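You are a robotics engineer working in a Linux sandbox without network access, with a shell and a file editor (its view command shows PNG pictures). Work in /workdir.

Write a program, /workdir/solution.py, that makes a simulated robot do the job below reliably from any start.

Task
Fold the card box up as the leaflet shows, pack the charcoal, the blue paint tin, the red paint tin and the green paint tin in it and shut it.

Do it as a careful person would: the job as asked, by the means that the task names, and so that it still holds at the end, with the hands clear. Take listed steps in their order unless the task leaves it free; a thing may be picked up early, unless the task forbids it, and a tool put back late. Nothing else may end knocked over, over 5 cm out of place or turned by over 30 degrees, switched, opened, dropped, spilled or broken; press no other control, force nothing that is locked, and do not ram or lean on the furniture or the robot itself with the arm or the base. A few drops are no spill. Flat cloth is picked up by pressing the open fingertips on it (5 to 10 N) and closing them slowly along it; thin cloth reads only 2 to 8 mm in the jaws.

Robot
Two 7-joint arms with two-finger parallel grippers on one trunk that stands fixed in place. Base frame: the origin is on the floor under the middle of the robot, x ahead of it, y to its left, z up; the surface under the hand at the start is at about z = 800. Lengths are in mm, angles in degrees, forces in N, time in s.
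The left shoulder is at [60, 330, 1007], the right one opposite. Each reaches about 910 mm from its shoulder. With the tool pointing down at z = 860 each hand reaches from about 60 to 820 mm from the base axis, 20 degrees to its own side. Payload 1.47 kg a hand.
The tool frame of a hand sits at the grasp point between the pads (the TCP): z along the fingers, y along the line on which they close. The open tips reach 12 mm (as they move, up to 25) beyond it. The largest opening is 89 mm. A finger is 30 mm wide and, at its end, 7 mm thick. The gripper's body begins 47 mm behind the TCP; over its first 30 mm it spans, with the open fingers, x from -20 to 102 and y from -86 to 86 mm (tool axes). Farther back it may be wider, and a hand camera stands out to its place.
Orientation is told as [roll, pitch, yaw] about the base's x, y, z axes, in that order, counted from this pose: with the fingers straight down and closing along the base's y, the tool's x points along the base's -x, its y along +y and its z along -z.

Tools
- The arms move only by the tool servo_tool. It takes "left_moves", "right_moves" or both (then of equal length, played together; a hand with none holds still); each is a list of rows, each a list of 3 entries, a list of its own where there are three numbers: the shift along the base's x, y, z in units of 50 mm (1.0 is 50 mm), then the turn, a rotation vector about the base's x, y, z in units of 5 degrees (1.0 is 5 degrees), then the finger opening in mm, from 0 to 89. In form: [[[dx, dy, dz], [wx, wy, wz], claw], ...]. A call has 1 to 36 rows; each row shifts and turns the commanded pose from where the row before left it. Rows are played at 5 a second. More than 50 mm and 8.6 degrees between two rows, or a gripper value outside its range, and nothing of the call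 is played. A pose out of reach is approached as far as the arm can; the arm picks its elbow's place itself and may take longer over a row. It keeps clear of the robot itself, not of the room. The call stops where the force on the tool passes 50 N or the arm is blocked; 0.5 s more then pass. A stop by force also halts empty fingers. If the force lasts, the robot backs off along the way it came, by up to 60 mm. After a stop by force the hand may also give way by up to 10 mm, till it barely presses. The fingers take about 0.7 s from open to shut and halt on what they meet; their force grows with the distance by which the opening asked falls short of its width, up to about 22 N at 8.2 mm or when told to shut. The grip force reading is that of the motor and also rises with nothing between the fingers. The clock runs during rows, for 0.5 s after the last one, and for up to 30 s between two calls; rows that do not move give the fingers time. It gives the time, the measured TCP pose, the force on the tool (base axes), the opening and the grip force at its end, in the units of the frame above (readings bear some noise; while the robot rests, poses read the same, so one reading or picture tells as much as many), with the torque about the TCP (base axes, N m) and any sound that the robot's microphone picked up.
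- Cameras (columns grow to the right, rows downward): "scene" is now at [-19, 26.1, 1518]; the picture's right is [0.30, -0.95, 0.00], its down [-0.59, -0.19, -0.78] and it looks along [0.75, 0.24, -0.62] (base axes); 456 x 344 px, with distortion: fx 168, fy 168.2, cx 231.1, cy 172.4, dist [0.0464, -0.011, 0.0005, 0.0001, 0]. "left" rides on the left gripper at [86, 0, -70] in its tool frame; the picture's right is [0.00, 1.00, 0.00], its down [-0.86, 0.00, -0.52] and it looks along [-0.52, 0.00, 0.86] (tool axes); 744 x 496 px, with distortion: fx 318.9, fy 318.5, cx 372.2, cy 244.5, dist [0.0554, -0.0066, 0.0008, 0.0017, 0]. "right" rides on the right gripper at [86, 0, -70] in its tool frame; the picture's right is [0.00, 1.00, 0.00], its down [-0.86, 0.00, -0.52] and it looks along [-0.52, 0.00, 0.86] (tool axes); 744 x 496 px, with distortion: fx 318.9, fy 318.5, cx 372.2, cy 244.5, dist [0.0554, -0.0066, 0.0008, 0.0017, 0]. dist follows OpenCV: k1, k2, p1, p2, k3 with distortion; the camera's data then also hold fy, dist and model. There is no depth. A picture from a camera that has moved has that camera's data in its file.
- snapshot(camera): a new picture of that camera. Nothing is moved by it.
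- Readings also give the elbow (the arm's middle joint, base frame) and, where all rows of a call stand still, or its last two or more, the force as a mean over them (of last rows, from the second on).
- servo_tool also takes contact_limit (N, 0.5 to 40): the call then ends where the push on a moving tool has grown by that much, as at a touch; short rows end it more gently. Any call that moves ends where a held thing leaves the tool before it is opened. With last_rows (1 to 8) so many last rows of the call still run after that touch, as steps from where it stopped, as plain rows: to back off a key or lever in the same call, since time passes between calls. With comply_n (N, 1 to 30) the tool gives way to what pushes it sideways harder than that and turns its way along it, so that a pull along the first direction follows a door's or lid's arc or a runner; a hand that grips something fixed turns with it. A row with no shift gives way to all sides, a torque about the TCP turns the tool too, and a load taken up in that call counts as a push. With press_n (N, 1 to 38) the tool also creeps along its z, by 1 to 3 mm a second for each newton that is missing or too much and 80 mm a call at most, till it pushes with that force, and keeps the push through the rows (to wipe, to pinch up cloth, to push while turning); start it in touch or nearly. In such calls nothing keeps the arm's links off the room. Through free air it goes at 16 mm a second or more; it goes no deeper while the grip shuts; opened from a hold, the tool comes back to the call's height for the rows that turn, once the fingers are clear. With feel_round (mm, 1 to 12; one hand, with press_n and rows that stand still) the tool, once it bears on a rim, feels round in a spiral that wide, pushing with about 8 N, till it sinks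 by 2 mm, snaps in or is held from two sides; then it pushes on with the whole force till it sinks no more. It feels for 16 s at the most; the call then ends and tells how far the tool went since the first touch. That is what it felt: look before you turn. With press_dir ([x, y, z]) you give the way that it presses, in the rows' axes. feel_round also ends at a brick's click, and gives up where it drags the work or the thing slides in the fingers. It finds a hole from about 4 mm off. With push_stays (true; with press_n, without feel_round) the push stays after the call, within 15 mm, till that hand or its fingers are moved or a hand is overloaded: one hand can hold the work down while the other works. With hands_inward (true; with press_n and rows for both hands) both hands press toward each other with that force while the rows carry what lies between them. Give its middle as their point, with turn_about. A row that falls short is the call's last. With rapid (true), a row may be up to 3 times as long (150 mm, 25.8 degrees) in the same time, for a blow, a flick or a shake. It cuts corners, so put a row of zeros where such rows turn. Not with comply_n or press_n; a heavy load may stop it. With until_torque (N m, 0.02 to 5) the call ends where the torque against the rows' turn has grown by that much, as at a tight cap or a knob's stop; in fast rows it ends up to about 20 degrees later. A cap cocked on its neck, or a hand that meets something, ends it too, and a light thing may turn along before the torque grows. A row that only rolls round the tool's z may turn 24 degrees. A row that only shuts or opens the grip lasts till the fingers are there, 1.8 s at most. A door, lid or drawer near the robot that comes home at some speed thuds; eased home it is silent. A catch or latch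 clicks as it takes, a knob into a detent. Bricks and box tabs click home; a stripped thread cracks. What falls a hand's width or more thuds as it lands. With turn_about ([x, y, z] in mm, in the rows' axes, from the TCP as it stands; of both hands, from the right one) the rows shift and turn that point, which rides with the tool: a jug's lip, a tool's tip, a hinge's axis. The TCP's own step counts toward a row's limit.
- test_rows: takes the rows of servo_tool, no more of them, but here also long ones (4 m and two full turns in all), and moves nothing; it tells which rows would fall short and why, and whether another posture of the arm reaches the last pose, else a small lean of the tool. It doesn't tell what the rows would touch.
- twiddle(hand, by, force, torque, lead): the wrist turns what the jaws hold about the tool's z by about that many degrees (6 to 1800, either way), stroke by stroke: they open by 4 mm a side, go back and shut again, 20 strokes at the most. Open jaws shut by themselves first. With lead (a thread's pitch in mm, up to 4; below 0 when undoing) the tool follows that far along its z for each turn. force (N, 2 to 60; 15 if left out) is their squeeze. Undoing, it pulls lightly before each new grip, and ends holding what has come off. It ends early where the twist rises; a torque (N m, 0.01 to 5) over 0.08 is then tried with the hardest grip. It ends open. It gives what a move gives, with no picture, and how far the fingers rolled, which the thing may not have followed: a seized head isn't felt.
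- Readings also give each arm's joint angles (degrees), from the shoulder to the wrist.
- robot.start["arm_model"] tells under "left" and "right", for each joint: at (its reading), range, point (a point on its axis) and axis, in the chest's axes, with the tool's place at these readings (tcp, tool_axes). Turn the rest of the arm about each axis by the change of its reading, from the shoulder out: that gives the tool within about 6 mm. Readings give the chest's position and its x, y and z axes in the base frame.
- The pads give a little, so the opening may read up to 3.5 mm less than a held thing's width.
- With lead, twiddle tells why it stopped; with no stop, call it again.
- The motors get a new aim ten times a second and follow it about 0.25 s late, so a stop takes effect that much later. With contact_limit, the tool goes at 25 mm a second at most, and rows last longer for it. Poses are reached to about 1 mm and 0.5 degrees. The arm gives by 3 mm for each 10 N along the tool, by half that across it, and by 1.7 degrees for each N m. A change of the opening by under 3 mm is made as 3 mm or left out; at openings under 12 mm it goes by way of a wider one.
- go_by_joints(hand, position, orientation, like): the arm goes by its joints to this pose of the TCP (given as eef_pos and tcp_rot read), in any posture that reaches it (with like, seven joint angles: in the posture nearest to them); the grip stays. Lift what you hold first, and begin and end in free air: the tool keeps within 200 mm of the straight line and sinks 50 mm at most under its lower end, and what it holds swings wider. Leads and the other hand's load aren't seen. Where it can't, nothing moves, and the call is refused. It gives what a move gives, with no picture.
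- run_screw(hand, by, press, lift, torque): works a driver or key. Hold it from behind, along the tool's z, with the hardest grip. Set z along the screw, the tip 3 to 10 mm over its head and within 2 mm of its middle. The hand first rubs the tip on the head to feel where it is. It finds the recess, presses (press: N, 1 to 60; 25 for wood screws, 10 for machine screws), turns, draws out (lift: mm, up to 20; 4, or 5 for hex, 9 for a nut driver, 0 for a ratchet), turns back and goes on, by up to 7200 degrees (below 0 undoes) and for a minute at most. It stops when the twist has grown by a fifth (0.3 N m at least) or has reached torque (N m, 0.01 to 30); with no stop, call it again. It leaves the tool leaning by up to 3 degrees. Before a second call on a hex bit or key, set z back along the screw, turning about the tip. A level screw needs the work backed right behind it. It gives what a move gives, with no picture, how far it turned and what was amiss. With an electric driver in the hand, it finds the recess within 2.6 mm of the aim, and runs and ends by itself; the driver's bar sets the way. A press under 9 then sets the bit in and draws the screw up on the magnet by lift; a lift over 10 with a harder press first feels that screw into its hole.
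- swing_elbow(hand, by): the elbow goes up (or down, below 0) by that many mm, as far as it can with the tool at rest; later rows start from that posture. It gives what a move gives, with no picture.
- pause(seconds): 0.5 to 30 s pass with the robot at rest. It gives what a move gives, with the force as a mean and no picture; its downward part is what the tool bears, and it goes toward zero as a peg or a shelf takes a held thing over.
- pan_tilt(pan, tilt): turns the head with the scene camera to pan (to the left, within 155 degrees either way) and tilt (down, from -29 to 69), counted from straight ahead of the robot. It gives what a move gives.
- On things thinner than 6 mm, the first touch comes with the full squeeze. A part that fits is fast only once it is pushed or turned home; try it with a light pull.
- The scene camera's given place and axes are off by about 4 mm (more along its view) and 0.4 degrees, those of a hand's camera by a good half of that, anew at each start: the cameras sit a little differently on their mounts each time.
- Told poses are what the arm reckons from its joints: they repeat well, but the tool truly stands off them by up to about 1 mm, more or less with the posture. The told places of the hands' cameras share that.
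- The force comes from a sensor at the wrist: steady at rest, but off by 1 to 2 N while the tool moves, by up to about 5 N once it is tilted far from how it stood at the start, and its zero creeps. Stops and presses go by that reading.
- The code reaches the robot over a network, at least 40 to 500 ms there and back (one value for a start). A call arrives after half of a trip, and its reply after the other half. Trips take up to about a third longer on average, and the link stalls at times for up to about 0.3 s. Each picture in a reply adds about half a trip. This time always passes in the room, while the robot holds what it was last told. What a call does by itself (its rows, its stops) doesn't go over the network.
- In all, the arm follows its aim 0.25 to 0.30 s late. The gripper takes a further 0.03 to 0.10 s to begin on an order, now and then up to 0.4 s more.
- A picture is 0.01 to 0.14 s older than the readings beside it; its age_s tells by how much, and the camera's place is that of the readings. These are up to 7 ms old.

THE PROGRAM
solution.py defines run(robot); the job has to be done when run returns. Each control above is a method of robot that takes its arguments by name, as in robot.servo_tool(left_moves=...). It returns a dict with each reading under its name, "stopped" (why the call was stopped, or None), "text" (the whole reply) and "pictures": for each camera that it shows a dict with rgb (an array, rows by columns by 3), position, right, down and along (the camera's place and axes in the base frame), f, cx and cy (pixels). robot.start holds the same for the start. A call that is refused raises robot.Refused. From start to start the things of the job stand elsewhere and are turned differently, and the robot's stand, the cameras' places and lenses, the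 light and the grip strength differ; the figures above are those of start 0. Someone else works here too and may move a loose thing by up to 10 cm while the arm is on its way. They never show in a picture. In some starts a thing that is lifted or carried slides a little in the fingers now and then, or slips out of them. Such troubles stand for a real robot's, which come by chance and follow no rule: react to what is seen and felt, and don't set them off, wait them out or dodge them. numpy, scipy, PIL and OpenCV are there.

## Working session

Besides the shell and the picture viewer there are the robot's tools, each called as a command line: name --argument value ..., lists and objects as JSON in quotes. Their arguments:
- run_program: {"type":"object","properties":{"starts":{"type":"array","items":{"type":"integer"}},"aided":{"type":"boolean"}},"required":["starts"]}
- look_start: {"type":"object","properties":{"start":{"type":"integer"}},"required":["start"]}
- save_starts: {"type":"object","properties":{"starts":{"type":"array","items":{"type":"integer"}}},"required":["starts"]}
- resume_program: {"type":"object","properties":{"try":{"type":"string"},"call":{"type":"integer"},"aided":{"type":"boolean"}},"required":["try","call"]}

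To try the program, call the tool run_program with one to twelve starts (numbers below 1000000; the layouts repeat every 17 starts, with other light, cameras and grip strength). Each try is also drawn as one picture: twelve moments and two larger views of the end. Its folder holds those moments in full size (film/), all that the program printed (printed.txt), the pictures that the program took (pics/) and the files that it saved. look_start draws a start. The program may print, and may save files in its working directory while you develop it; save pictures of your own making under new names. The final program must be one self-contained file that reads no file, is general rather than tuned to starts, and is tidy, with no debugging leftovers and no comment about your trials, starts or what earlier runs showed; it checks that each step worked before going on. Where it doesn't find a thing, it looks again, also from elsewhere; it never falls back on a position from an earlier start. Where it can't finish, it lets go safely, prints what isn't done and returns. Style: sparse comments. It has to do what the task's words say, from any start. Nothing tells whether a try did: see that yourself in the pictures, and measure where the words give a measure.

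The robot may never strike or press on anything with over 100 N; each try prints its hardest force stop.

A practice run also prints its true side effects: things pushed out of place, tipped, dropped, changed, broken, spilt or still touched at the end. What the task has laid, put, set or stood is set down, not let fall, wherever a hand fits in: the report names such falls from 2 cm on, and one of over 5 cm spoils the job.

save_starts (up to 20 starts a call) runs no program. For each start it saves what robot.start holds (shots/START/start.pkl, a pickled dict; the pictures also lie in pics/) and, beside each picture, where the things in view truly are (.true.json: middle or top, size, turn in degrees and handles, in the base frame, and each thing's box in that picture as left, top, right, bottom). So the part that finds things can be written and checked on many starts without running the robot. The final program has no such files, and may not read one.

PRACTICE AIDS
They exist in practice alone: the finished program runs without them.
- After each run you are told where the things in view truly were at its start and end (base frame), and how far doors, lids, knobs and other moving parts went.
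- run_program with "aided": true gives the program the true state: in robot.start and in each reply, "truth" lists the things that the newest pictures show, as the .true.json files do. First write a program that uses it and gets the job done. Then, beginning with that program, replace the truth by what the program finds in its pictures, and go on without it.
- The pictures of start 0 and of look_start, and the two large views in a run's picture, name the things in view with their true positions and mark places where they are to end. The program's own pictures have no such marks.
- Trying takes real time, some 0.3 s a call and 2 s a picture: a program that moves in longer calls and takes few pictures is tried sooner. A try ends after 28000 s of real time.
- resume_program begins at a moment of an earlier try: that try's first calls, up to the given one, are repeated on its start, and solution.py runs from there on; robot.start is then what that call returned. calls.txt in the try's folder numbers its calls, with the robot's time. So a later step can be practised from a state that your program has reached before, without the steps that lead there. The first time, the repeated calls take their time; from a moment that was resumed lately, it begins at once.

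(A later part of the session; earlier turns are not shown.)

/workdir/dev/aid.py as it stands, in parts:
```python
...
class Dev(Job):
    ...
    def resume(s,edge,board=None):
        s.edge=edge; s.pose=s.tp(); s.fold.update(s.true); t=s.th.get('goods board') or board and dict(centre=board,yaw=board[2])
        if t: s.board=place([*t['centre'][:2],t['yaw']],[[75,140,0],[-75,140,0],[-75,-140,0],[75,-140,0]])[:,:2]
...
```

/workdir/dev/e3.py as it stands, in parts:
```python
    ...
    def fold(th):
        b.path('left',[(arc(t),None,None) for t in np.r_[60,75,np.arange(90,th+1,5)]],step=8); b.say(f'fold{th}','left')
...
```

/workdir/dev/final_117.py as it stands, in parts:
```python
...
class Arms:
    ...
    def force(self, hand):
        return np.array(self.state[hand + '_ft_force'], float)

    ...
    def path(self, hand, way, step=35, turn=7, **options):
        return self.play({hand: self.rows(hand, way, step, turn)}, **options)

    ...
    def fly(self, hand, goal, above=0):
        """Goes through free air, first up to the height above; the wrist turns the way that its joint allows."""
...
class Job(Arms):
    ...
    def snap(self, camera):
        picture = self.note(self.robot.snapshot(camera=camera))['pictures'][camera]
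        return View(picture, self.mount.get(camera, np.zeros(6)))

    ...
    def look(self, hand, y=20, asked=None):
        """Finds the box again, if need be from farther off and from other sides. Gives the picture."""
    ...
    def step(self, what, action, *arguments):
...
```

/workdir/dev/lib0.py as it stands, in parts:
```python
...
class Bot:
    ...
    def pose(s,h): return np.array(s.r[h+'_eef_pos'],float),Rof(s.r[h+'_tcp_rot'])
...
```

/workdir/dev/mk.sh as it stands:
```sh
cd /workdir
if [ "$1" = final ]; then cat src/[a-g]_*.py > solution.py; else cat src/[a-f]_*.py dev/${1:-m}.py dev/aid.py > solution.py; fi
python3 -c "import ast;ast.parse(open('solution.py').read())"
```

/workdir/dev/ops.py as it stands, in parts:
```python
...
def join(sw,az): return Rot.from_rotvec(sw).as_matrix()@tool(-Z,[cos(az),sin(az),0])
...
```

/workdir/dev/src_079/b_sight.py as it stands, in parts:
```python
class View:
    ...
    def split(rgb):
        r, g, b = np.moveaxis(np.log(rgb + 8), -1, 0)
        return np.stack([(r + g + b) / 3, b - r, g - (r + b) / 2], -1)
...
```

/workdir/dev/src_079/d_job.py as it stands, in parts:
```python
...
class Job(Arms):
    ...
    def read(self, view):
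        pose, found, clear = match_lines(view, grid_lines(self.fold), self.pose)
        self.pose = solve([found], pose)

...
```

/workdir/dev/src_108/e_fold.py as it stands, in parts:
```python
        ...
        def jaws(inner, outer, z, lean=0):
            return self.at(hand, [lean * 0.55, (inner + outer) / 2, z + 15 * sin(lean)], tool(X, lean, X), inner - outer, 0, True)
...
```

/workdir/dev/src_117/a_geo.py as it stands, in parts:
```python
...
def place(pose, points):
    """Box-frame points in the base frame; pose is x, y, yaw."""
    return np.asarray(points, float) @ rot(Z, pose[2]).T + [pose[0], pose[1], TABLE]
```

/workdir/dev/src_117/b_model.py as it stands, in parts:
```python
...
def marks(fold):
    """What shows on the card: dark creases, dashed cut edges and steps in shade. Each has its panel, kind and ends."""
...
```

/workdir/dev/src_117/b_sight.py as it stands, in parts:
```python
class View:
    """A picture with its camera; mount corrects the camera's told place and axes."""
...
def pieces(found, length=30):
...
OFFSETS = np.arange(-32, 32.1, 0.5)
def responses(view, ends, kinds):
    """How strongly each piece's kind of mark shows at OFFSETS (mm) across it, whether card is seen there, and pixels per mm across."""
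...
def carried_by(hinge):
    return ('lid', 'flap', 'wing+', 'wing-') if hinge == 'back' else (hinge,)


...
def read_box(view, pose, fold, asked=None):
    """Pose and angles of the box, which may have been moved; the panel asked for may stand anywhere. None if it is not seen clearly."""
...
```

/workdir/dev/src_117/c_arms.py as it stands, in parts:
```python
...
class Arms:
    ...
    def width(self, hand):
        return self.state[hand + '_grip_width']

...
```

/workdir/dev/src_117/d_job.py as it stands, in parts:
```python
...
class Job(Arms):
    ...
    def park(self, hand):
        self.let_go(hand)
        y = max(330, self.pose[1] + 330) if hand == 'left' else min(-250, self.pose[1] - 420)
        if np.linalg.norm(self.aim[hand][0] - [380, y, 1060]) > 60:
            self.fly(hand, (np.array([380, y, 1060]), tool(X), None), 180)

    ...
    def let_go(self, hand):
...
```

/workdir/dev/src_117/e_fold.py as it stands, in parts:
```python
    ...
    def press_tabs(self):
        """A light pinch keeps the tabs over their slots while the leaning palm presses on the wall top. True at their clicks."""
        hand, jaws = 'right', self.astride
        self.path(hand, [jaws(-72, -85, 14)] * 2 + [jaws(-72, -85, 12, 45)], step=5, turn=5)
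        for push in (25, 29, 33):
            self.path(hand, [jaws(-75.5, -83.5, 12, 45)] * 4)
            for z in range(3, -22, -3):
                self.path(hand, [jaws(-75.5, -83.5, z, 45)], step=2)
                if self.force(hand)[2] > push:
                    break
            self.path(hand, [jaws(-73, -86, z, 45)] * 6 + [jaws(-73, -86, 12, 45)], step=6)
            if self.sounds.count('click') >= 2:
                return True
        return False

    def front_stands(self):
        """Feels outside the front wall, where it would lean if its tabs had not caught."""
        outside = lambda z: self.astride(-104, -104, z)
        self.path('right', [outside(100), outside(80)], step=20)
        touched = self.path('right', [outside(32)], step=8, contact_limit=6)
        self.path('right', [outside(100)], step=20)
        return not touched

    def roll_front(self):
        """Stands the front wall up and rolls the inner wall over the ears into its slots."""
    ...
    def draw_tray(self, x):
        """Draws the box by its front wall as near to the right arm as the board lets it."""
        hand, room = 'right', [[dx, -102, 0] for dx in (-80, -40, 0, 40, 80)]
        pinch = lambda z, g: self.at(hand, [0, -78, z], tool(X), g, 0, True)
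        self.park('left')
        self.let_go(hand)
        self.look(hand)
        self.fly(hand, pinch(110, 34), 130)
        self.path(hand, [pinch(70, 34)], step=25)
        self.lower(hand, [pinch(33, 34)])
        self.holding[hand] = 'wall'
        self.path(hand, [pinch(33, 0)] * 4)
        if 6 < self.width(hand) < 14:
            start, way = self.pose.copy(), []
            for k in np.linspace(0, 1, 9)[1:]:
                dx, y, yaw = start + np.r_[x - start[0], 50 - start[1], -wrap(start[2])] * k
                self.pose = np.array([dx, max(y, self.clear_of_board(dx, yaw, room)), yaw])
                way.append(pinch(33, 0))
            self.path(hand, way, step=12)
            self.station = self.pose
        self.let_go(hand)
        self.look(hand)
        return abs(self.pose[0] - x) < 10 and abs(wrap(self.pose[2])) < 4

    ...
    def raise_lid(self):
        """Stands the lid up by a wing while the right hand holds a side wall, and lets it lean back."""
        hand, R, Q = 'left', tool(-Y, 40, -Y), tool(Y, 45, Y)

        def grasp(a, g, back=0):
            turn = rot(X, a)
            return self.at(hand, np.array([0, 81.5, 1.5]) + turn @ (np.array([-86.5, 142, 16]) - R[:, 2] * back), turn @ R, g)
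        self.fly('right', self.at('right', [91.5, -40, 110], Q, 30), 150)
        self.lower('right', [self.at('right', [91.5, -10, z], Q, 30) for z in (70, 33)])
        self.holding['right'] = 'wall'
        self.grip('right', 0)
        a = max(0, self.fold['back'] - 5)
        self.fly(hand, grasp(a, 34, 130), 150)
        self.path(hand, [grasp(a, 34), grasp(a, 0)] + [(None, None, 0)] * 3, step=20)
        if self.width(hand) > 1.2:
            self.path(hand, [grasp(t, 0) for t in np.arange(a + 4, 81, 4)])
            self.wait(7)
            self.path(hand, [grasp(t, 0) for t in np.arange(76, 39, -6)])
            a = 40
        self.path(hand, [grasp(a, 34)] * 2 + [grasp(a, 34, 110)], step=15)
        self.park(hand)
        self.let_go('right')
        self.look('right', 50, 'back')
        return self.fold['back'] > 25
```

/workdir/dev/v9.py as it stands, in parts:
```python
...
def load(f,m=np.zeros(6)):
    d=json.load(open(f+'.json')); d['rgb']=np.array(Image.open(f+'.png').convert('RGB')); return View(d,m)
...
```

```bash
cd /workdir && cat runs/117_start326/printed.txt; tail -75 runs/117_start326/calls.txt | awk '{printf "%s:%s:%s  ", $1,$2,substr($4,1,3)}'; ls runs/117_start326/pics | tail -22; cat dev/sheet.py
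```

```text
fold up the sides: not right yet
stand the lid up: something is in the way
stand the lid up: something is in the way
stand the lid up: something is in the way
stand the lid up: something is in the way
stand the lid up: it did not work
Not done: stand the lid up, pack the charcoal, pack the blue paint tin, pack the red paint tin, pack the green paint tin, shut the lid
419:992.2:ser  420:998.0:ser  421:1001.6:pau  422:1003.2:ser  423:1004.9:ser  424:1009.4:ser  425:1010.4:ser  426:1011.3:ser  427:1012.2:ser  428:1013.1:ser  429:1014.0:ser  430:1021.7:pau  431:1024.7:ser  432:1028.3:ser  433:1028.5:sna  434:1030.9:ser  435:1033.4:ser  436:1037.3:ser  437:1038.2:ser  438:1045.9:pau  439:1048.2:ser  440:1049.9:ser  441:1050.0:sna  442:1053.5:ser  443:1055.4:ser  444:1058.2:ser  445:1058.3:sna  446:1059.9:ser  447:1060.0:sna  448:1062.4:ser  449:1062.5:sna  450:1064.7:ser  451:1066.6:ser  452:1068.7:ser  453:1070.0:ser  454:1071.9:ser  455:1075.4:ser  456:1078.8:ser  457:1080.5:ser  458:1080.7:sna  459:1083.9:ser  460:1086.9:ser  461:1087.9:ser  462:1088.0:sna  463:1090.4:ser  464:1090.6:sna  465:1092.9:ser  466:1093.0:sna  467:1095.2:ser  468:1096.3:ser  469:1098.4:ser  470:1099.7:ser  471:1101.7:ser  472:1104.5:ser  473:1107.9:ser  474:1108.0:sna  475:1112.0:ser  476:1114.9:ser  477:1115.1:sna  478:1117.3:ser  479:1118.4:ser  480:1120.5:ser  481:1121.8:ser  482:1123.8:ser  483:1126.5:ser  484:1129.8:ser  485:1130.0:sna  486:1134.0:ser  487:1137.0:ser  488:1137.1:sna  489:1139.3:ser  490:1140.4:ser  491:1142.5:ser  492:1143.8:ser  493:1145.8:ser  502_right.json
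502_right.png
504_right.json
504_right.png
506_right.json
506_right.png
515_left.json
515_left.png
519_right.json
519_right.png
521_right.json
521_right.png
523_right.json
523_right.png
531_left.json
531_left.png
535_right.json
535_right.png
543_left.json
543_left.png
546_right.json
546_right.png
import sys,glob,cv2,numpy as np
run=glob.glob(f'runs/{sys.argv[1]}*')[0]; fs=sorted(glob.glob(run+'/pics/*.png'))[3:]
idx=eval(sys.argv[2]); sc=float(sys.argv[3]) if len(sys.argv)>3 else 0.6
ims=[]
for i in idx:
    im=cv2.resize(cv2.imread(fs[i]),(int(744*sc),int(496*sc)),interpolation=cv2.INTER_AREA); cv2.putText(im,f'{i%len(fs)} '+fs[i].split('/')[-1][:-4],(5,15),0,.5,(0,255,255),1); ims.append(im)
n=int(1500//(744*sc))
while len(ims)%n: ims.append(ims[0]*0)
cv2.imwrite('dev/s.png',np.vstack([np.hstack(ims[k:k+n]) for k in range(0,len(ims),n)]))
```

```bash
cd /workdir && python3 - <<'E'
p='src/e_fold.py'; s=open(p).read()
old=s[s.index("        for push in (25, 29, 33):"):s.index("    def front_stands")]
new='''        for push, g in ((25, 8), (28, 6), (31, 4), (33, 7)):
            pinch = lambda z: jaws(-79.5 + g / 2, -79.5 - g / 2, z, 45)
            self.path(hand, [pinch(12)] * 4)
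            for z in range(3, -22, -3):
                self.path(hand, [pinch(z)], step=2)
                if self.force(hand)[2] > push:
                    break
            self.path(hand, [jaws(-73, -86, z, 45)] * 6 + [jaws(-73, -86, 12, 45)], step=6)
            if self.tabs_clicked():
                return True
        return False

    def tabs_clicked(self):
        return self.sounds.count('click') >= 2

'''
s=s.replace(old,new)
old='''        self.look(hand)
        self.fly(hand, pinch(110, 34), 130)
'''
new='''        self.look(hand)
        if not (self.tabs_clicked() or self.front_stands()):
            self.fold['front'] = 50
            self.roll_front()
            return False
        self.fly(hand, pinch(110, 34), 130)
'''
assert s.count(old)==1
s=s.replace(old,new)
s=s.replace('''"""Draws the box by its front wall as near to the right arm as the board lets it."""''','''"""Draws the box by its front wall as near to the right arm as the board lets it. A wall that has sprung open is rolled in again first."""''')
open(p,'w').write(s)
E
cat > dev/t1.py <<'E'
TRACE=('roll_front','press_tabs','front_stands','draw_tray','raise_lid','pack','shut')
def main(s):
    s.snap('scene')
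    s.resume(470,(666,-134,-89)); s.holding['right']=(0,168); print(s.true, s.pose)
    s.fold.update(front=90,top=83,inner=96); s.station=s.pose.copy()
    steps=list(s.steps())
    for st in steps[[x[0] for x in steps].index('stand the lid up'):]:
        s.step(*st)
    s.st('end')
E
sh dev/mk.sh t1; diff dev/src_117/e_fold.py src/e_fold.py
```

```text
167,168c167,169
<         for push in (25, 29, 33):
<             self.path(hand, [jaws(-75.5, -83.5, 12, 45)] * 4)
---
>         for push, g in ((25, 8), (28, 6), (31, 4), (33, 7)):
>             pinch = lambda z: jaws(-79.5 + g / 2, -79.5 - g / 2, z, 45)
>             self.path(hand, [pinch(12)] * 4)
170c171
<                 self.path(hand, [jaws(-75.5, -83.5, z, 45)], step=2)
---
>                 self.path(hand, [pinch(z)], step=2)
174c175
<             if self.sounds.count('click') >= 2:
---
>             if self.tabs_clicked():
177a179,181
>     def tabs_clicked(self):
>         return self.sounds.count('click') >= 2
> 
210c214
<         """Draws the box by its front wall as near to the right arm as the board lets it."""
---
>         """Draws the box by its front wall as near to the right arm as the board lets it. A wall that has sprung open is rolled in again first."""
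215a220,223
>         if not (self.tabs_clicked() or self.front_stands()):
>             self.fold['front'] = 50
>             self.roll_front()
>             return False
```

resume_program --try "117_start326" --call 441 --aided true

```text
start 326: the program ran to its end; ended at 1327 s after 106 calls; force stops 0; side effects: none; picture: runs/121_start326/film.png
truly, at the start (base frame, mm): card box middle [604.0, 293.0, 801.0], turned 170.0 degrees; charcoal middle [566.0, -135.0, 819.0], turned -86.0 degrees; card box inside top [604.0, 292.0, 803.0], turned 170.0 degrees; blue paint tin middle [766.0, -97.0, 819.0], turned -99.0 degrees; red paint tin middle [704.0, -168.0, 819.0], turned -84.0 degrees; green paint tin middle [642.0, -99.0, 819.0], turned -69.0 degrees; card box right back ear middle [471.0, 209.0, 801.0], turned to 0.0 degrees (shut 90.0, open 0.0); card box right side middle [489.0, 314.0, 801.0], turned to -0.0 degrees (shut 90.0, open 0.0); card box lid flap middle [551.0, -9.0, 801.0], turned to 0.0 degrees (shut 90.0, open 0.0); card box right lid wing middle [462.0, 103.0, 801.0], turned to 0.0 degrees (shut 90.0, open 0.0); goods board middle [666.0, -134.0, 804.0], turned -89.0 degrees; card box back wall middle [586.0, 188.0, 801.0], turned to -0.0 degrees (shut 90.0, open 0.0); card box lid middle [568.0, 87.0, 801.0], turned to 0.0 degrees (shut 90.0, open 0.0); card box right front ear middle [508.0, 420.0, 801.0], turned to -0.0 degrees (shut 90.0, open 0.0); card box front wall middle [623.0, 399.0, 801.0], turned to -0.0 degrees (shut 90.0, open 0.0); tube tray middle [560.0, -500.0, 815.0], turned 90.0 degrees
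truly, at the end (base frame, mm): card box middle [572.0, 43.0, 801.0], turned 1.0 degrees; charcoal middle [567.0, -145.0, 819.0], turned -84.0 degrees; card box inside top [572.0, 45.0, 803.0], turned 1.0 degrees; red paint tin middle [707.0, -173.0, 819.0], turned -82.0 degrees; green paint tin middle [643.0, -106.0, 819.0], turned -66.0 degrees; card box lid flap middle [570.0, 223.0, 967.0], turned to 73.0 degrees (shut 90.0, open 0.0); card box left lid wing middle [485.0, 189.0, 895.0], turned to 94.7 degrees (shut 90.0, open 0.0); card box lid middle [570.0, 206.0, 884.0], turned to 50.7 degrees (shut 90.0, open 0.0); card box right lid wing middle [656.0, 191.0, 895.0], turned to 94.8 degrees (shut 90.0, open 0.0); card box wall top middle [573.0, -35.0, 853.0], turned to 84.3 degrees (shut 90.0, open 0.0); card box left back ear middle [508.0, 122.0, 828.0], turned to 86.7 degrees (shut 90.0, open 0.0); card box right back ear middle [634.0, 123.0, 827.0], turned to 88.3 degrees (shut 90.0, open 0.0); card box left side middle [480.0, 42.0, 827.0], turned to 88.9 degrees (shut 90.0, open 0.0); card box right side middle [663.0, 44.0, 827.0], turned to 90.7 degrees (shut 90.0, open 0.0); card box inner wall middle [573.0, -32.0, 828.0], turned to 94.9 degrees (shut 90.0, open 0.0); card box back wall middle [571.0, 149.0, 808.0], turned to 14.3 degrees (shut 90.0, open 0.0)
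truly, parts that move: card box right back ear turns from 90 (shut) to 0 (open) degrees: 0 at the start, 0 to 122.9 on the way, 88.3 at the end; card box right side turns from 90 (shut) to 0 (open) degrees: -0 at the start, -0 to 91.5 on the way, 90.7 at the end; card box lid flap turns from 90 (shut) to 0 (open) degrees: 0 at the start, -5.4 to 123.6 on the way, 73 at the end; card box right lid wing turns from 90 (shut) to 0 (open) degrees: 0 at the start, 0 to 97 on the way, 94.8 at the end; card box back wall turns from 90 (shut) to 0 (open) degrees: -0 at the start, -0 to 81.9 on the way, 14.3 at the end; card box lid turns from 90 (shut) to 0 (open) degrees: 0 at the start, -0.1 to 95.5 on the way, 50.7 at the end; card box right front ear turns from 90 (shut) to 0 (open) degrees: -0 at the start, -0 to 89.7 on the way, 89.6 at the end; card box front wall turns from 90 (shut) to 0 (open) degrees: -0 at the start, -0 to 90 on the way, 89.5 at the end
 34 1120s draw_tray  FALSE [621.  45.   0.] err [-1.5  0.8  0.5] 
 61 1188s raise_lid  FALSE [581.  50.   0.] err [-2.5  0.7 -0.2] back=25 wing-=90 side+=90
 76 1234s raise_lid  FALSE [578.  49.   0.] err [-2.8  0.4 -0.2] back=28
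 90 1278s raise_lid  FALSE [575.  49.   0.] err [-2.7 -0.1 -0.2] 
   STOPPED: stopped in row 18 (left hand): the held thing left the tool; the commanded pose is now the measure106 1326s raise_lid  FALSE [572.  43.   1.] err [-2.7 -0.1 -0.4] back=14 lid=51 wing-=95
    raise Failed('it did not work')
<run_path>.Failed: it did not work
```

```bash
cd /workdir && cp dev/final_117.py solution.py; cut -c1-200 runs/121_start326/trace.txt | head -50; grep -h "raise_lid\|asked back" runs/104_*/trace.txt runs/083_*/trace.txt | cut -c1-150
```

```text
{'back': 2.8, 'lid': 0.1, 'ear++': 88.3, 'wing+': 94.9, 'ear-+': 86.7, 'wing-': 94.7, 'flap': 72.5, 'side+': 87.5, 'side-': 88.8, 'ear+-': 87.7, 'inner': 64.2, 'front': 51.8} [623.  48.   1.]
  8 1064s front_stands  FALSE [619.  45.   1.] err [-2.9  0.9 -0.3] back=4 ear++=88 wing+=95 ear-+=87 wing-=95 flap=72 side+=88 side-=89 ear+-=86 inner=64 front=49 top=55
   !! 26 heard: click, click
 30 1114s press_tabs  [621.  45.   1.] err [-2.9  1.  -0.3] ear+-=90 inner=94 front=90 top=85
 34 1120s roll_front  [621.  45.   0.] err [-1.5  0.8  0.5] 
 34 1120s draw_tray  FALSE [621.  45.   0.] err [-1.5  0.8  0.5] 
stand the lid up: not right yet
 47 1142s draw_tray  [582.  49.   0.] err [-1.6  0.8 -0.2] 
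      asked back 24.0 true 24.8
 61 1188s raise_lid  FALSE [581.  50.   0.] err [-2.5  0.7 -0.2] back=25 wing-=90 side+=90
stand the lid up: not right yet
      asked back 23.0 true 28.1
 76 1234s raise_lid  FALSE [578.  49.   0.] err [-2.8  0.4 -0.2] back=28
stand the lid up: not right yet
      asked back 8.0 true 27.8
 90 1278s raise_lid  FALSE [575.  49.   0.] err [-2.7 -0.1 -0.2] 
stand the lid up: not right yet
   STOPPED: stopped in row 18 (left hand): the held thing left the tool; the commanded pose is now the measured 
      asked back 14.0 true 14.3
106 1326s raise_lid  FALSE [572.  43.   1.] err [-2.7 -0.1 -0.4] back=14 lid=51 wing-=95
stand the lid up: not right yet
Traceback (most recent call last):
  File "solution.py", line 1443, in run
    try: main(s)
         ~~~~^^^
  File "solution.py", line 1385, in main
    s.step(*st)
    ~~~~~~^^^^^
  File "solution.py", line 1324, in step
    raise Failed('it did not work')
<run_path>.Failed: it did not work
106 1326s end [572.  43.   1.] err [-2.7 -0.1 -0.4] 
      asked back 33.0 true 29.5
371  885s raise_lid  [470. 255.   0.] err [-0.  -0.4 -0.3] back=30 lid=3 wing-=90
      asked back 32.0 true 30.3
348  930s raise_lid  [427. 109.   0.] err [ 0.1  1.8 -0.2] back=30 wing-=90
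      asked back 29.0 true 23.1
366  852s raise_lid  [471. 141.   1.] err [-1.4  1.  -0.1] back=23 wing-=90 lid=6
      asked back 31.0 true 27.7
365  944s raise_lid  [530. 177.   0.] err [-0.9  0.5  0. ] wing-=90 back=28 lid=2
      asked back 60.0 true 38.8
407 1091s raise_lid  [579.  51.   0.] err [-1.2  0.6 -0.4] back=39 flap=83 wing-=90
      asked back 37.0 true 37.3
341  754s raise_lid  [468.  50.   1.] err [-1.7 -0.2  0.4] back=37 wing-=90 lid=2
      asked back 37.0 true 38.4
350  911s raise_lid  [530.  49.   0.] err [-0.5  0.5  0.7] wing-=90 back=38
      asked back 37.0 true 38.9
340  850s raise_lid  [480. 100.   0.] err [-1.1 -1.1 -0.9] back=39 wing-=90
      asked back 43.0 true 39.0
373  938s raise_lid  [532. 180.   0.] err [-0.5  0.1 -0.8] back=39 lid=-2 wing-=89
```

View /workdir/runs/121_start326/film.png

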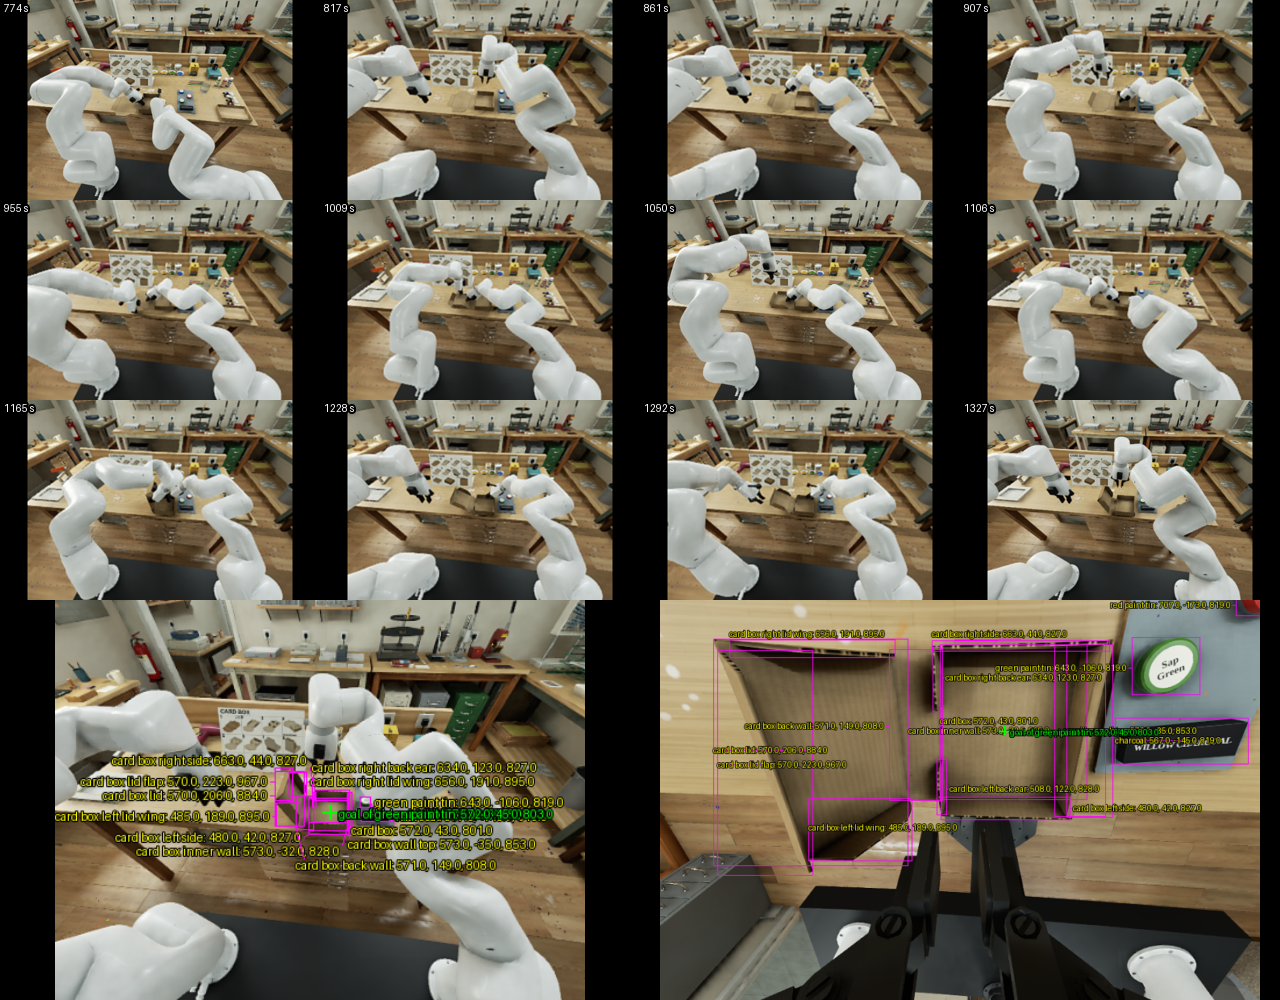

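```bash
cd /workdir && cat > dev/v17.py <<'E'
import pickle,glob,cv2,numpy as np
exec(''.join(open(f).read() for f in sorted(glob.glob('src/[a-b]_*.py'))))
np.set_printoptions(precision=2,suppress=True,linewidth=200)
run='runs/121_start326'
log=pickle.load(open(run+'/log.pkl','rb')); fs=sorted(glob.glob(run+'/pics/*.png'))
print(len(log),len(fs),[f.split('/')[-1] for f in fs][-14:])
for e,f in zip(log,fs[-len(log):]):
    if e['cam']!='right' or e['n']<55: continue
    pic=dict(e['pic']); pic['rgb']=cv2.imread(f)[...,::-1]
    v=View(pic,e['mount']); pose,fold,clear=read_box(v,e['pose'],e['fold'],'back')
    print(e['n'],f[-13:],'true',e['true']['back'],e['true']['lid'],'read',fold['back'],round(clear,2))
    sc=[]
    for a in range(0,50,2):
        ends,kinds=pieces([m for m in marks({**fold,'back':a}) if m[0] in carried_by('back')])
        st,seen,_=responses(v,place(pose,ends),kinds); k=len(OFFSETS)//2
        sc.append(np.tanh(st[:,k]/4).sum()/max(seen[:,k].sum(),.6*len(ends)))
    print(np.array(sc))
E
python3 dev/v17.py; python3 dev/sheet.py 121 "range(-4,0)" 0.66
```

```text
10 11 ['500_left.png', '501_scene.png', '505_right.png', '516_right.png', '535_right.png', '539_right.png', '548_right.png', '563_right.png', '579_right.png', '593_right.png', '610_right.png']
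61 563_right.png true 24.8 1.3 read 24.0 0.68
[0.02 0.03 0.11 0.18 0.18 0.19 0.22 0.24 0.26 0.25 0.28 0.28 0.3  0.25 0.27 0.14 0.05 0.04 0.04 0.05 0.07 0.11 0.14 0.17 0.21]
76 579_right.png true 28.1 1.4 read 23.0 0.69
[0.1  0.16 0.18 0.21 0.3  0.25 0.24 0.24 0.24 0.26 0.24 0.25 0.22 0.2  0.17 0.23 0.12 0.17 0.14 0.11 0.1  0.12 0.18 0.1  0.14]
90 593_right.png true 27.8 0.9 read 8.0 0.66
[0.18 0.2  0.21 0.21 0.2  0.19 0.15 0.13 0.12 0.14 0.12 0.15 0.14 0.16 0.2  0.17 0.2  0.13 0.09 0.07 0.1  0.14 0.22 0.23 0.19]
106 610_right.png true 14.3 50.7 read 14.0 0.59
[0.12 0.15 0.17 0.18 0.19 0.19 0.19 0.31 0.19 0.19 0.22 0.19 0.18 0.17 0.16 0.13 0.09 0.08 0.08 0.06 0.07 0.09 0.09 0.1  0.08]
```

View /workdir/dev/s.png

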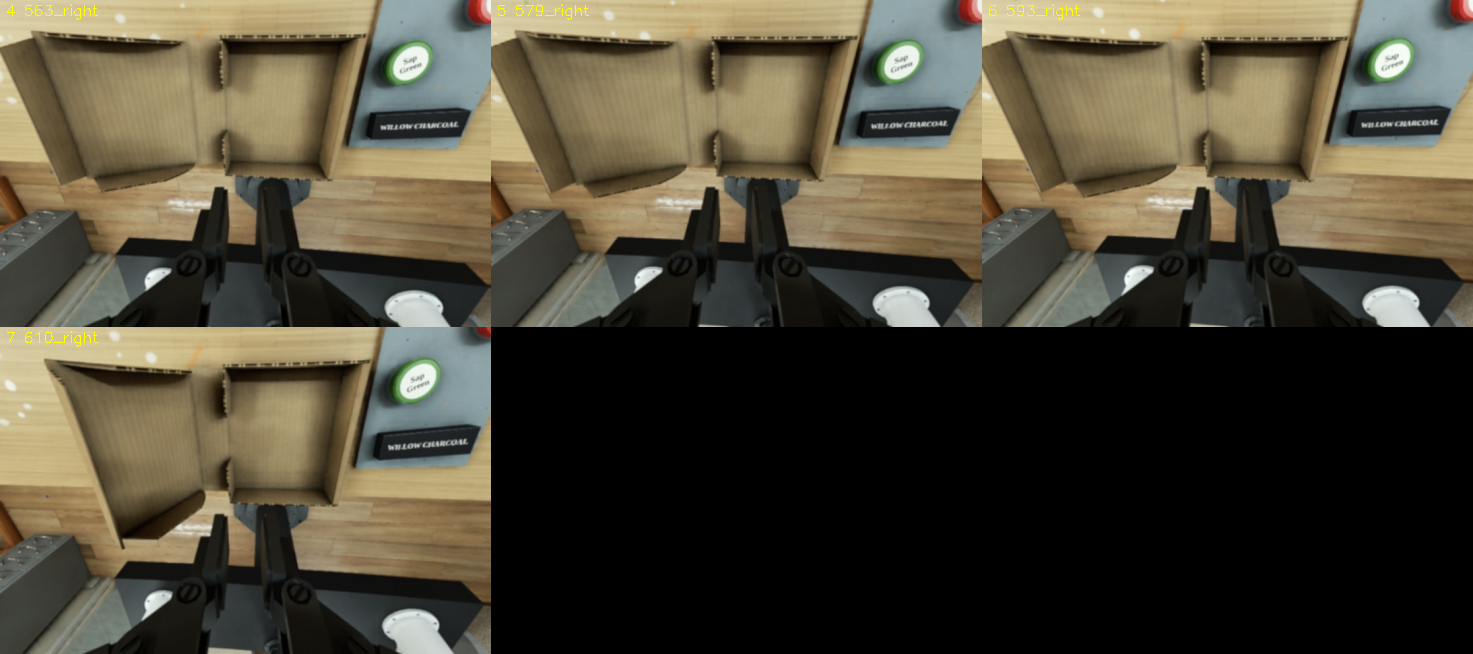

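```bash
cd /workdir && python3 - <<'E'
p='src/e_fold.py'; s=open(p).read()
old='''            a = 40
        self.path(hand, [grasp(a, 34)] * 2 + [grasp(a, 34, 110)], step=15)
        self.park(hand)
        self.let_go('right')
        self.look('right', 50, 'back')
        return self.fold['back'] > 25
'''
new='''            a = 40
        carried = self.width(hand) > 1.2
        self.path(hand, [grasp(a, 34)] * 2 + [grasp(a, 34, 110)], step=15)
        self.park(hand)
        self.let_go('right')
        self.look('right', 50, 'back')
        if carried:
            self.fold['back'] = max(self.fold['back'], 27)
        return self.fold['back'] > 25
'''
assert s.count(old)==1
open(p,'w').write(s.replace(old,new))
E
sh dev/mk.sh t1
```

```text
(no output)
```

resume_program --try "117_start326" --call 441 --aided true

```text
start 326: the program ran to its end; ended at 1395 s after 149 calls; force stops 0; side effects: none; picture: runs/122_start326/film.png
truly, at the start (base frame, mm): card box middle [604.0, 293.0, 801.0], turned 170.0 degrees; charcoal middle [566.0, -135.0, 819.0], turned -86.0 degrees; card box inside top [604.0, 292.0, 803.0], turned 170.0 degrees; blue paint tin middle [766.0, -97.0, 819.0], turned -99.0 degrees; red paint tin middle [704.0, -168.0, 819.0], turned -84.0 degrees; green paint tin middle [642.0, -99.0, 819.0], turned -69.0 degrees; card box right back ear middle [471.0, 209.0, 801.0], turned to 0.0 degrees (shut 90.0, open 0.0); card box right side middle [489.0, 314.0, 801.0], turned to -0.0 degrees (shut 90.0, open 0.0); card box lid flap middle [551.0, -9.0, 801.0], turned to 0.0 degrees (shut 90.0, open 0.0); card box right lid wing middle [462.0, 103.0, 801.0], turned to 0.0 degrees (shut 90.0, open 0.0); goods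 board middle [666.0, -134.0, 804.0], turned -89.0 degrees; card box back wall middle [586.0, 188.0, 801.0], turned to -0.0 degrees (shut 90.0, open 0.0); card box lid middle [568.0, 87.0, 801.0], turned to 0.0 degrees (shut 90.0, open 0.0); card box right front ear middle [508.0, 420.0, 801.0], turned to -0.0 degrees (shut 90.0, open 0.0); card box front wall middle [623.0, 399.0, 801.0], turned to -0.0 degrees (shut 90.0, open 0.0); tube tray middle [560.0, -500.0, 815.0], turned 90.0 degrees
truly, at the end (base frame, mm): card box middle [580.0, 53.0, 801.0], turned 0.0 degrees; card box inside top [580.0, 54.0, 803.0], turned 0.0 degrees; card box lid middle [580.0, 60.0, 851.0], turned to 93.6 degrees (shut 90.0, open 0.0); card box wall top middle [580.0, -26.0, 853.0], turned to 85.1 degrees (shut 90.0, open 0.0); card box lid flap middle [580.0, -17.0, 828.0], turned to 86.1 degrees (shut 90.0, open 0.0); card box right lid wing middle [665.0, 57.0, 831.0], turned to 94.7 degrees (shut 90.0, open 0.0); card box inner wall middle [580.0, -22.0, 828.0], turned to 94.0 degrees (shut 90.0, open 0.0); card box front wall middle [580.0, -29.0, 827.0], turned to 89.5 degrees (shut 90.0, open 0.0); card box left lid wing middle [493.0, 57.0, 831.0], turned to 90.4 degrees (shut 90.0, open 0.0); card box back wall middle [580.0, 135.0, 827.0], turned to 87.6 degrees (shut 90.0, open 0.0); card box right side middle [671.0, 53.0, 827.0], turned to 90.3 degrees (shut 90.0, open 0.0); card box right front ear middle [642.0, -26.0, 827.0], turned to 89.6 degrees (shut 90.0, open 0.0); card box right back ear middle [643.0, 131.0, 827.0], turned to 89.5 degrees (shut 90.0, open 0.0); card box left side middle [488.0, 53.0, 827.0], turned to 89.6 degrees (shut 90.0, open 0.0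); goods board middle [666.0, -134.0, 804.0], turned -89.0 degrees; tube tray middle [560.0, -500.0, 815.0], turned 90.0 degrees
truly, parts that move: card box right back ear turns from 90 (shut) to 0 (open) degrees: 0 at the start, 0 to 90.1 on the way, 89.5 at the end; card box right side turns from 90 (shut) to 0 (open) degrees: -0 at the start, -0 to 90.4 on the way, 90.3 at the end; card box lid flap turns from 90 (shut) to 0 (open) degrees: 0 at the start, 0 to 102.4 on the way, 86.1 at the end; card box right lid wing turns from 90 (shut) to 0 (open) degrees: 0 at the start, 0 to 94.9 on the way, 94.7 at the end; card box back wall turns from 90 (shut) to 0 (open) degrees: -0 at the start, -0 to 90.5 on the way, 87.6 at the end; card box lid turns from 90 (shut) to 0 (open) degrees: 0 at the start, -0.3 to 93.6 on the way, 93.6 at the end; card box right front ear turns from 90 (shut) to 0 (open) degrees: -0 at the start, -0 to 90 on the way, 89.6 at the end; card box front wall turns from 90 (shut) to 0 (open) degrees: -0 at the start, -0 to 90.5 on the way, 89.5 at the end
  8 1064s front_stands  FALSE [619.  46.   1.] err [-2.7  0.2 -0.2] back=4 ear++=88 wing+=95 ear-+=87 wing-=95 33 1122s draw_tray  FALSE [622.  45.   0.] err [-2.3  1.1  0.6] 
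148 1393s shut  [580.  53.   0.] err [-1.5 -0.7 -0. ] back=88 lid=94 ear-+=90 flap=86
```

```bash
cd /workdir && sh dev/mk.sh final && cp solution.py dev/final_123.py && cp -r src dev/src_123 && python3 -m pyflakes solution.py 2>/dev/null | head; diff dev/final_117.py solution.py; grep -n "open(\|truth\|pickle" solution.py
```

```text
949,950c949,951
<         for push in (25, 29, 33):
<             self.path(hand, [jaws(-75.5, -83.5, 12, 45)] * 4)
---
>         for push, g in ((25, 8), (28, 6), (31, 4), (33, 7)):
>             pinch = lambda z: jaws(-79.5 + g / 2, -79.5 - g / 2, z, 45)
>             self.path(hand, [pinch(12)] * 4)
952c953
<                 self.path(hand, [jaws(-75.5, -83.5, z, 45)], step=2)
---
>                 self.path(hand, [pinch(z)], step=2)
956c957
<             if self.sounds.count('click') >= 2:
---
>             if self.tabs_clicked():
959a961,963
>     def tabs_clicked(self):
>         return self.sounds.count('click') >= 2
> 
992c996
<         """Draws the box by its front wall as near to the right arm as the board lets it."""
---
>         """Draws the box by its front wall as near to the right arm as the board lets it. A wall that has sprung open is rolled in again first."""
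997a1002,1005
>         if not (self.tabs_clicked() or self.front_stands()):
>             self.fold['front'] = 50
>             self.roll_front()
>             return False
1067a1076
>         carried = self.width(hand) > 1.2
1071a1081,1082
>         if carried:
>             self.fold['back'] = max(self.fold['back'], 27)
```

run_program --starts '[343,346,347,348,349,352,353,354,355,344,341,356]'

```text
start 343: the program ran to its end; ended at 1209 s after 519 calls; force stops 0; side effects: none; picture: runs/123_start343/film.png
truly, at the start (base frame, mm): card box middle [605.0, 293.0, 801.0], turned 170.0 degrees; charcoal middle [566.0, -135.0, 819.0], turned -86.0 degrees; card box inside top [604.0, 292.0, 803.0], turned 170.0 degrees; blue paint tin middle [766.0, -98.0, 819.0], turned -99.0 degrees; red paint tin middle [704.0, -169.0, 819.0], turned -84.0 degrees; green paint tin middle [642.0, -99.0, 819.0], turned -69.0 degrees; card box right lid wing middle [462.0, 103.0, 801.0], turned to 0.0 degrees (shut 90.0, open 0.0); card box right back ear middle [471.0, 209.0, 801.0], turned to 0.0 degrees (shut 90.0, open 0.0); card box lid middle [568.0, 87.0, 801.0], turned to 0.0 degrees (shut 90.0, open 0.0); card box right side middle [489.0, 314.0, 801.0], turned to -0.0 degrees (shut 90.0, open 0.0); card box back wall middle [586.0, 188.0, 801.0], turned to -0.0 degrees (shut 90.0, open 0.0); card box lid flap middle [551.0, -9.0, 801.0], turned to 0.0 degrees (shut 90.0, open 0.0); card box left lid wing middle [672.0, 65.0, 801.0], turned to 0.0 degrees (shut 90.0, open 0.0); card box right front ear middle [508.0, 420.0, 801.0], turned to -0.0 degrees (shut 90.0, open 0.0); goods board middle [666.0, -134.0, 804.0], turned -89.0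 degrees; card box left back ear middle [701.0, 168.0, 801.0], turned to 0.0 degrees (shut 90.0, open 0.0)
truly, at the end (base frame, mm): card box middle [584.0, 54.0, 801.0], turned -1.0 degrees; card box inside top [584.0, 56.0, 803.0], turned -1.0 degrees; card box lid middle [584.0, 61.0, 850.0], turned to 93.9 degrees (shut 90.0, open 0.0); card box wall top middle [583.0, -25.0, 853.0], turned to 85.2 degrees (shut 90.0, open 0.0); card box right lid wing middle [669.0, 57.0, 831.0], turned to 94.7 degrees (shut 90.0, open 0.0); card box lid flap middle [583.0, -16.0, 827.0], turned to 85.9 degrees (shut 90.0, open 0.0); card box inner wall middle [583.0, -21.0, 828.0], turned to 94.0 degrees (shut 90.0, open 0.0); card box front wall middle [583.0, -28.0, 827.0], turned to 89.5 degrees (shut 90.0, open 0.0); card box right side middle [675.0, 53.0, 827.0], turned to 89.6 degrees (shut 90.0, open 0.0); card box back wall middle [585.0, 137.0, 827.0], turned to 87.6 degrees (shut 90.0, open 0.0); card box left lid wing middle [497.0, 59.0, 831.0], turned to 90.0 degrees (shut 90.0, open 0.0); card box right front ear middle [645.0, -25.0, 827.0], turned to 89.6 degrees (shut 90.0, open 0.0); card box right back ear middle [648.0, 132.0, 827.0], turned to 89.4 degrees (shut 90.0, open 0.0); card box left side middle [492.0, 55.0, 827.0], turned to 89.9 degrees (shut 90.0, open 0.0); goods board middle [666.0, -134.0, 804.0], turned -89.0 degrees; tube tray middle [560.0, -500.0, 815.0], turned 90.0 degrees
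truly, parts that move: card box right lid wing turns from 90 (shut) to 0 (open) degrees: 0 at the start, 0 to 159.6 on the way, 94.7 at the end; card box right back ear turns from 90 (shut) to 0 (open) degrees: 0 at the start, -27.9 to 148.8 on the way, 89.4 at the end; card box lid turns from 90 (shut) to 0 (open) degrees: 0 at the start, -1.9 to 93.9 on the way, 93.9 at the end; card box right side turns from 90 (shut) to 0 (open) degrees: -0 at the start, -0 to 146.7 on the way, 89.6 at the end; card box back wall turns from 90 (shut) to 0 (open) degrees: -0 at the start, -0 to 90.5 on the way, 87.6 at the end; card box lid flap turns from 90 (shut) to 0 (open) degrees: 0 at the start, -4.1 to 122 on the way, 85.9 at the end; card box left lid wing turns from 90 (shut) to 0 (open) degrees: 0 at the start, 0 to 161.8 on the way, 90 at the end; card box right front ear turns from 90 (shut) to 0 (open) degrees: -0 at the start, -27.9 to 148.8 on the way, 89.6 at the end
fold up the sides: not right yet
The box is folded, packed and shut.

start 346: the program ran to its end; ended at 1060 s after 436 calls; force stops 0; side effects: none; picture: runs/123_start346/film.png
truly, at the start (base frame, mm): card box middle [485.0, 112.0, 801.0], turned 13.0 degrees; charcoal middle [415.0, -265.0, 819.0], turned -107.0 degrees; card box inside top [485.0, 113.0, 803.0], turned 13.0 degrees; blue paint tin middle [615.0, -299.0, 819.0], turned -120.0 degrees; red paint tin middle [533.0, -344.0, 819.0], turned -105.0 degrees; green paint tin middle [499.0, -258.0, 819.0], turned -90.0 degrees; card box front wall middle [510.0, 7.0, 801.0], turned to -0.0 degrees (shut 90.0, open 0.0); card box wall top middle [517.0, -21.0, 801.0], turned to -0.0 degrees (shut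 90.0, open 0.0); card box left front ear middle [396.0, -20.0, 801.0], turned to -0.0 degrees (shut 90.0, open 0.0); card box inner wall middle [523.0, -48.0, 801.0], turned to -0.0 degrees (shut 90.0, open 0.0); card box left side middle [371.0, 85.0, 801.0], turned to 0.0 degrees (shut 90.0, open 0.0); rinsing jar middle [620.0, -520.0, 850.0], turned 90.0 degrees; card box right front ear middle [624.0, 34.0, 801.0], turned to -0.0 degrees (shut 90.0, open 0.0); goods board middle [509.0, -299.0, 804.0], turned -110.0 degrees; card box right side middle [600.0, 139.0, 801.0], turned to 0.0 degrees (shut 90.0, open 0.0); card box back wall middle [461.0, 216.0, 801.0], turned to -0.0 degrees (shut 90.0, open 0.0)
truly, at the end (base frame, mm): card box middle [427.0, 53.0, 801.0], turned 1.0 degrees; card box inside top [427.0, 55.0, 803.0], turned 1.0 degrees; card box lid middle [427.0, 60.0, 851.0], turned to 93.6 degrees (shut 90.0, open 0.0); card box wall top middle [428.0, -26.0, 853.0], turned to 79.6 degrees (shut 90.0, open 0.0); card box lid flap middle [428.0, -17.0, 828.0], turned to 86.1 degrees (shut 90.0, open 0.0); card box right lid wing middle [513.0, 58.0, 831.0], turned to 94.5 degrees (shut 90.0, open 0.0); card box inner wall middle [428.0, -22.0, 829.0], turned to 99.4 degrees (shut 90.0, open 0.0); card box front wall middle [428.0, -29.0, 827.0], turned to 89.5 degrees (shut 90.0, open 0.0); card box right side middle [519.0, 54.0, 827.0], turned to 89.9 degrees (shut 90.0, open 0.0); card box left lid wing middle [340.0, 56.0, 831.0], turned to 89.9 degrees (shut 90.0, open 0.0); card box back wall middle [426.0, 135.0, 827.0], turned to 87.6 degrees (shut 90.0, open 0.0); card box right front ear middle [490.0, -25.0, 827.0], turned to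 89.6 degrees (shut 90.0, open 0.0); card box right back ear middle [489.0, 132.0, 827.0], turned to 89.5 degrees (shut 90.0, open 0.0); card box left side middle [336.0, 52.0, 827.0], turned to 89.6 degrees (shut 90.0, open 0.0); goods board middle [509.0, -299.0, 804.0], turned -110.0 degrees; rinsing jar middle [620.0, -520.0, 850.0], turned 90.0 degrees
truly, parts that move: card box front wall turns from 90 (shut) to 0 (open) degrees: -0 at the start, -0.1 to 90.5 on the way, 89.5 at the end; card box wall top turns from 90 (shut) to 0 (open) degrees: -0 at the start, -1.4 to 81.4 on the way, 79.6 at the end; card box left front ear turns from 90 (shut) to 0 (open) degrees: -0 at the start, -38.2 to 148.7 on the way, 89.6 at the end; card box inner wall turns from 90 (shut) to 0 (open) degrees: -0 at the start, -1.3 to 109.2 on the way, 99.4 at the end; card box left side turns from 90 (shut) to 0 (open) degrees: 0 at the start, 0 to 149.2 on the way, 89.6 at the end; card box right front ear turns from 90 (shut) to 0 (open) degrees: -0 at the start, -37.7 to 146.3 on the way, 89.6 at the end; card box right side turns from 90 (shut) to 0 (open) degrees: 0 at the start, 0 to 149.2 on the way, 89.9 at the end; card box back wall turns from 90 (shut) to 0 (open) degrees: -0 at the start, -0.3 to 90.5 on the way, 87.6 at the end
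The box is folded, packed and shut.

start 347: the program ran to its end; ended at 1004 s after 420 calls; force stops 0; side effects: none; picture: runs/123_start347/film.png
truly, at the start (base frame, mm): card box middle [478.0, 206.0, 801.0], turned -5.0 degrees; charcoal middle [447.0, -234.0, 819.0], turned 3.0 degrees; card box inside top [478.0, 208.0, 803.0], turned -5.0 degrees; blue paint tin middle [411.0, -34.0, 819.0], turned -10.0 degrees; red paint tin middle [481.0, -96.0, 819.0], turned 5.0 degrees; green paint tin middle [412.0, -158.0, 819.0], turned 20.0 degrees; goods board middle [446.0, -134.0, 804.0], turned 0.0 degrees; card box left front ear middle [351.0, 110.0, 801.0], turned to -0.0 degrees (shut 90.0, open 0.0); card box left side middle [361.0, 217.0, 801.0], turned to 0.0 degrees (shut 90.0, open 0.0); card box front wall middle [468.0, 100.0, 801.0], turned to -0.0 degrees (shut 90.0, open 0.0); card box wall top middle [465.0, 71.0, 801.0], turned to -0.0 degrees (shut 90.0, open 0.0); card box inner wall middle [463.0, 43.0, 801.0], turned to -0.0 degrees (shut 90.0, open 0.0); rinsing jar middle [620.0, -320.0, 850.0], turned 90.0 degrees; card box left back ear middle [371.0, 323.0, 801.0], turned to 0.0 degrees (shut 90.0, open 0.0); card box right front ear middle [584.0, 89.0, 801.0], turned to -0.0 degrees (shut 90.0, open 0.0); card box back wall middle [487.0, 313.0, 801.0], turned to -0.0 degrees (shut 90.0, open 0.0)
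truly, at the end (base frame, mm): card box middle [425.0, 109.0, 801.0], turned 1.0 degrees; card box lid middle [425.0, 117.0, 852.0], turned to 92.5 degrees (shut 90.0, open 0.0); card box wall top middle [426.0, 31.0, 853.0], turned to 81.4 degrees (shut 90.0, open 0.0); card box lid flap middle [426.0, 39.0, 831.0], turned to 87.2 degrees (shut 90.0, open 0.0); card box right lid wing middle [510.0, 115.0, 833.0], turned to 95.8 degrees (shut 90.0, open 0.0); card box inner wall middle [426.0, 35.0, 828.0], turned to 97.7 degrees (shut 90.0, open 0.0); card box front wall middle [426.0, 28.0, 827.0], turned to 89.5 degrees (shut 90.0, open 0.0); card box left lid wing middle [338.0, 112.0, 833.0], turned to 89.8 degrees (shut 90.0, open 0.0); card box right side middle [516.0, 111.0, 827.0], turned to 90.0 degrees (shut 90.0, open 0.0); card box back wall middle [423.0, 192.0, 827.0], turned to 87.5 degrees (shut 90.0, open 0.0); card box right front ear middle [489.0, 32.0, 827.0], turned to 89.6 degrees (shut 90.0, open 0.0); card box right back ear middle [486.0, 189.0, 827.0], turned to 89.5 degrees (shut 90.0, open 0.0); card box left side middle [333.0, 108.0, 827.0], turned to 89.5 degrees (shut 90.0, open 0.0); tube tray middle [360.0, -500.0, 815.0], turned 90.0 degrees; goods board middle [446.0, -134.0, 804.0], turned 0.0 degrees; rinsing jar middle [620.0, -320.0, 850.0], turned 90.0 degrees
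truly, parts that move: card box left front ear turns from 90 (shut) to 0 (open) degrees: -0 at the start, -55.9 to 147.5 on the way, 89.6 at the end; card box left side turns from 90 (shut) to 0 (open) degrees: 0 at the start, 0 to 153.9 on the way, 89.5 at the end; card box front wall turns from 90 (shut) to 0 (open) degrees: -0 at the start, -0.1 to 90.6 on the way, 89.5 at the end; card box wall top turns from 90 (shut) to 0 (open) degrees: -0 at the start, -2.7 to 83.9 on the way, 81.4 at the end; card box inner wall turns from 90 (shut) to 0 (open) degrees: -0 at the start, -0 to 108.9 on the way, 97.7 at the end; card box left back ear turns from 90 (shut) to 0 (open) degrees: 0 at the start, -55.8 to 145.8 on the way, 90 at the end; card box right front ear turns from 90 (shut) to 0 (open) degrees: -0 at the start, -33.3 to 145.8 on the way, 89.6 at the end; card box back wall turns from 90 (shut) to 0 (open) degrees: -0 at the start, -0 to 90.5 on the way, 87.5 at the end
The box is folded, packed and shut.

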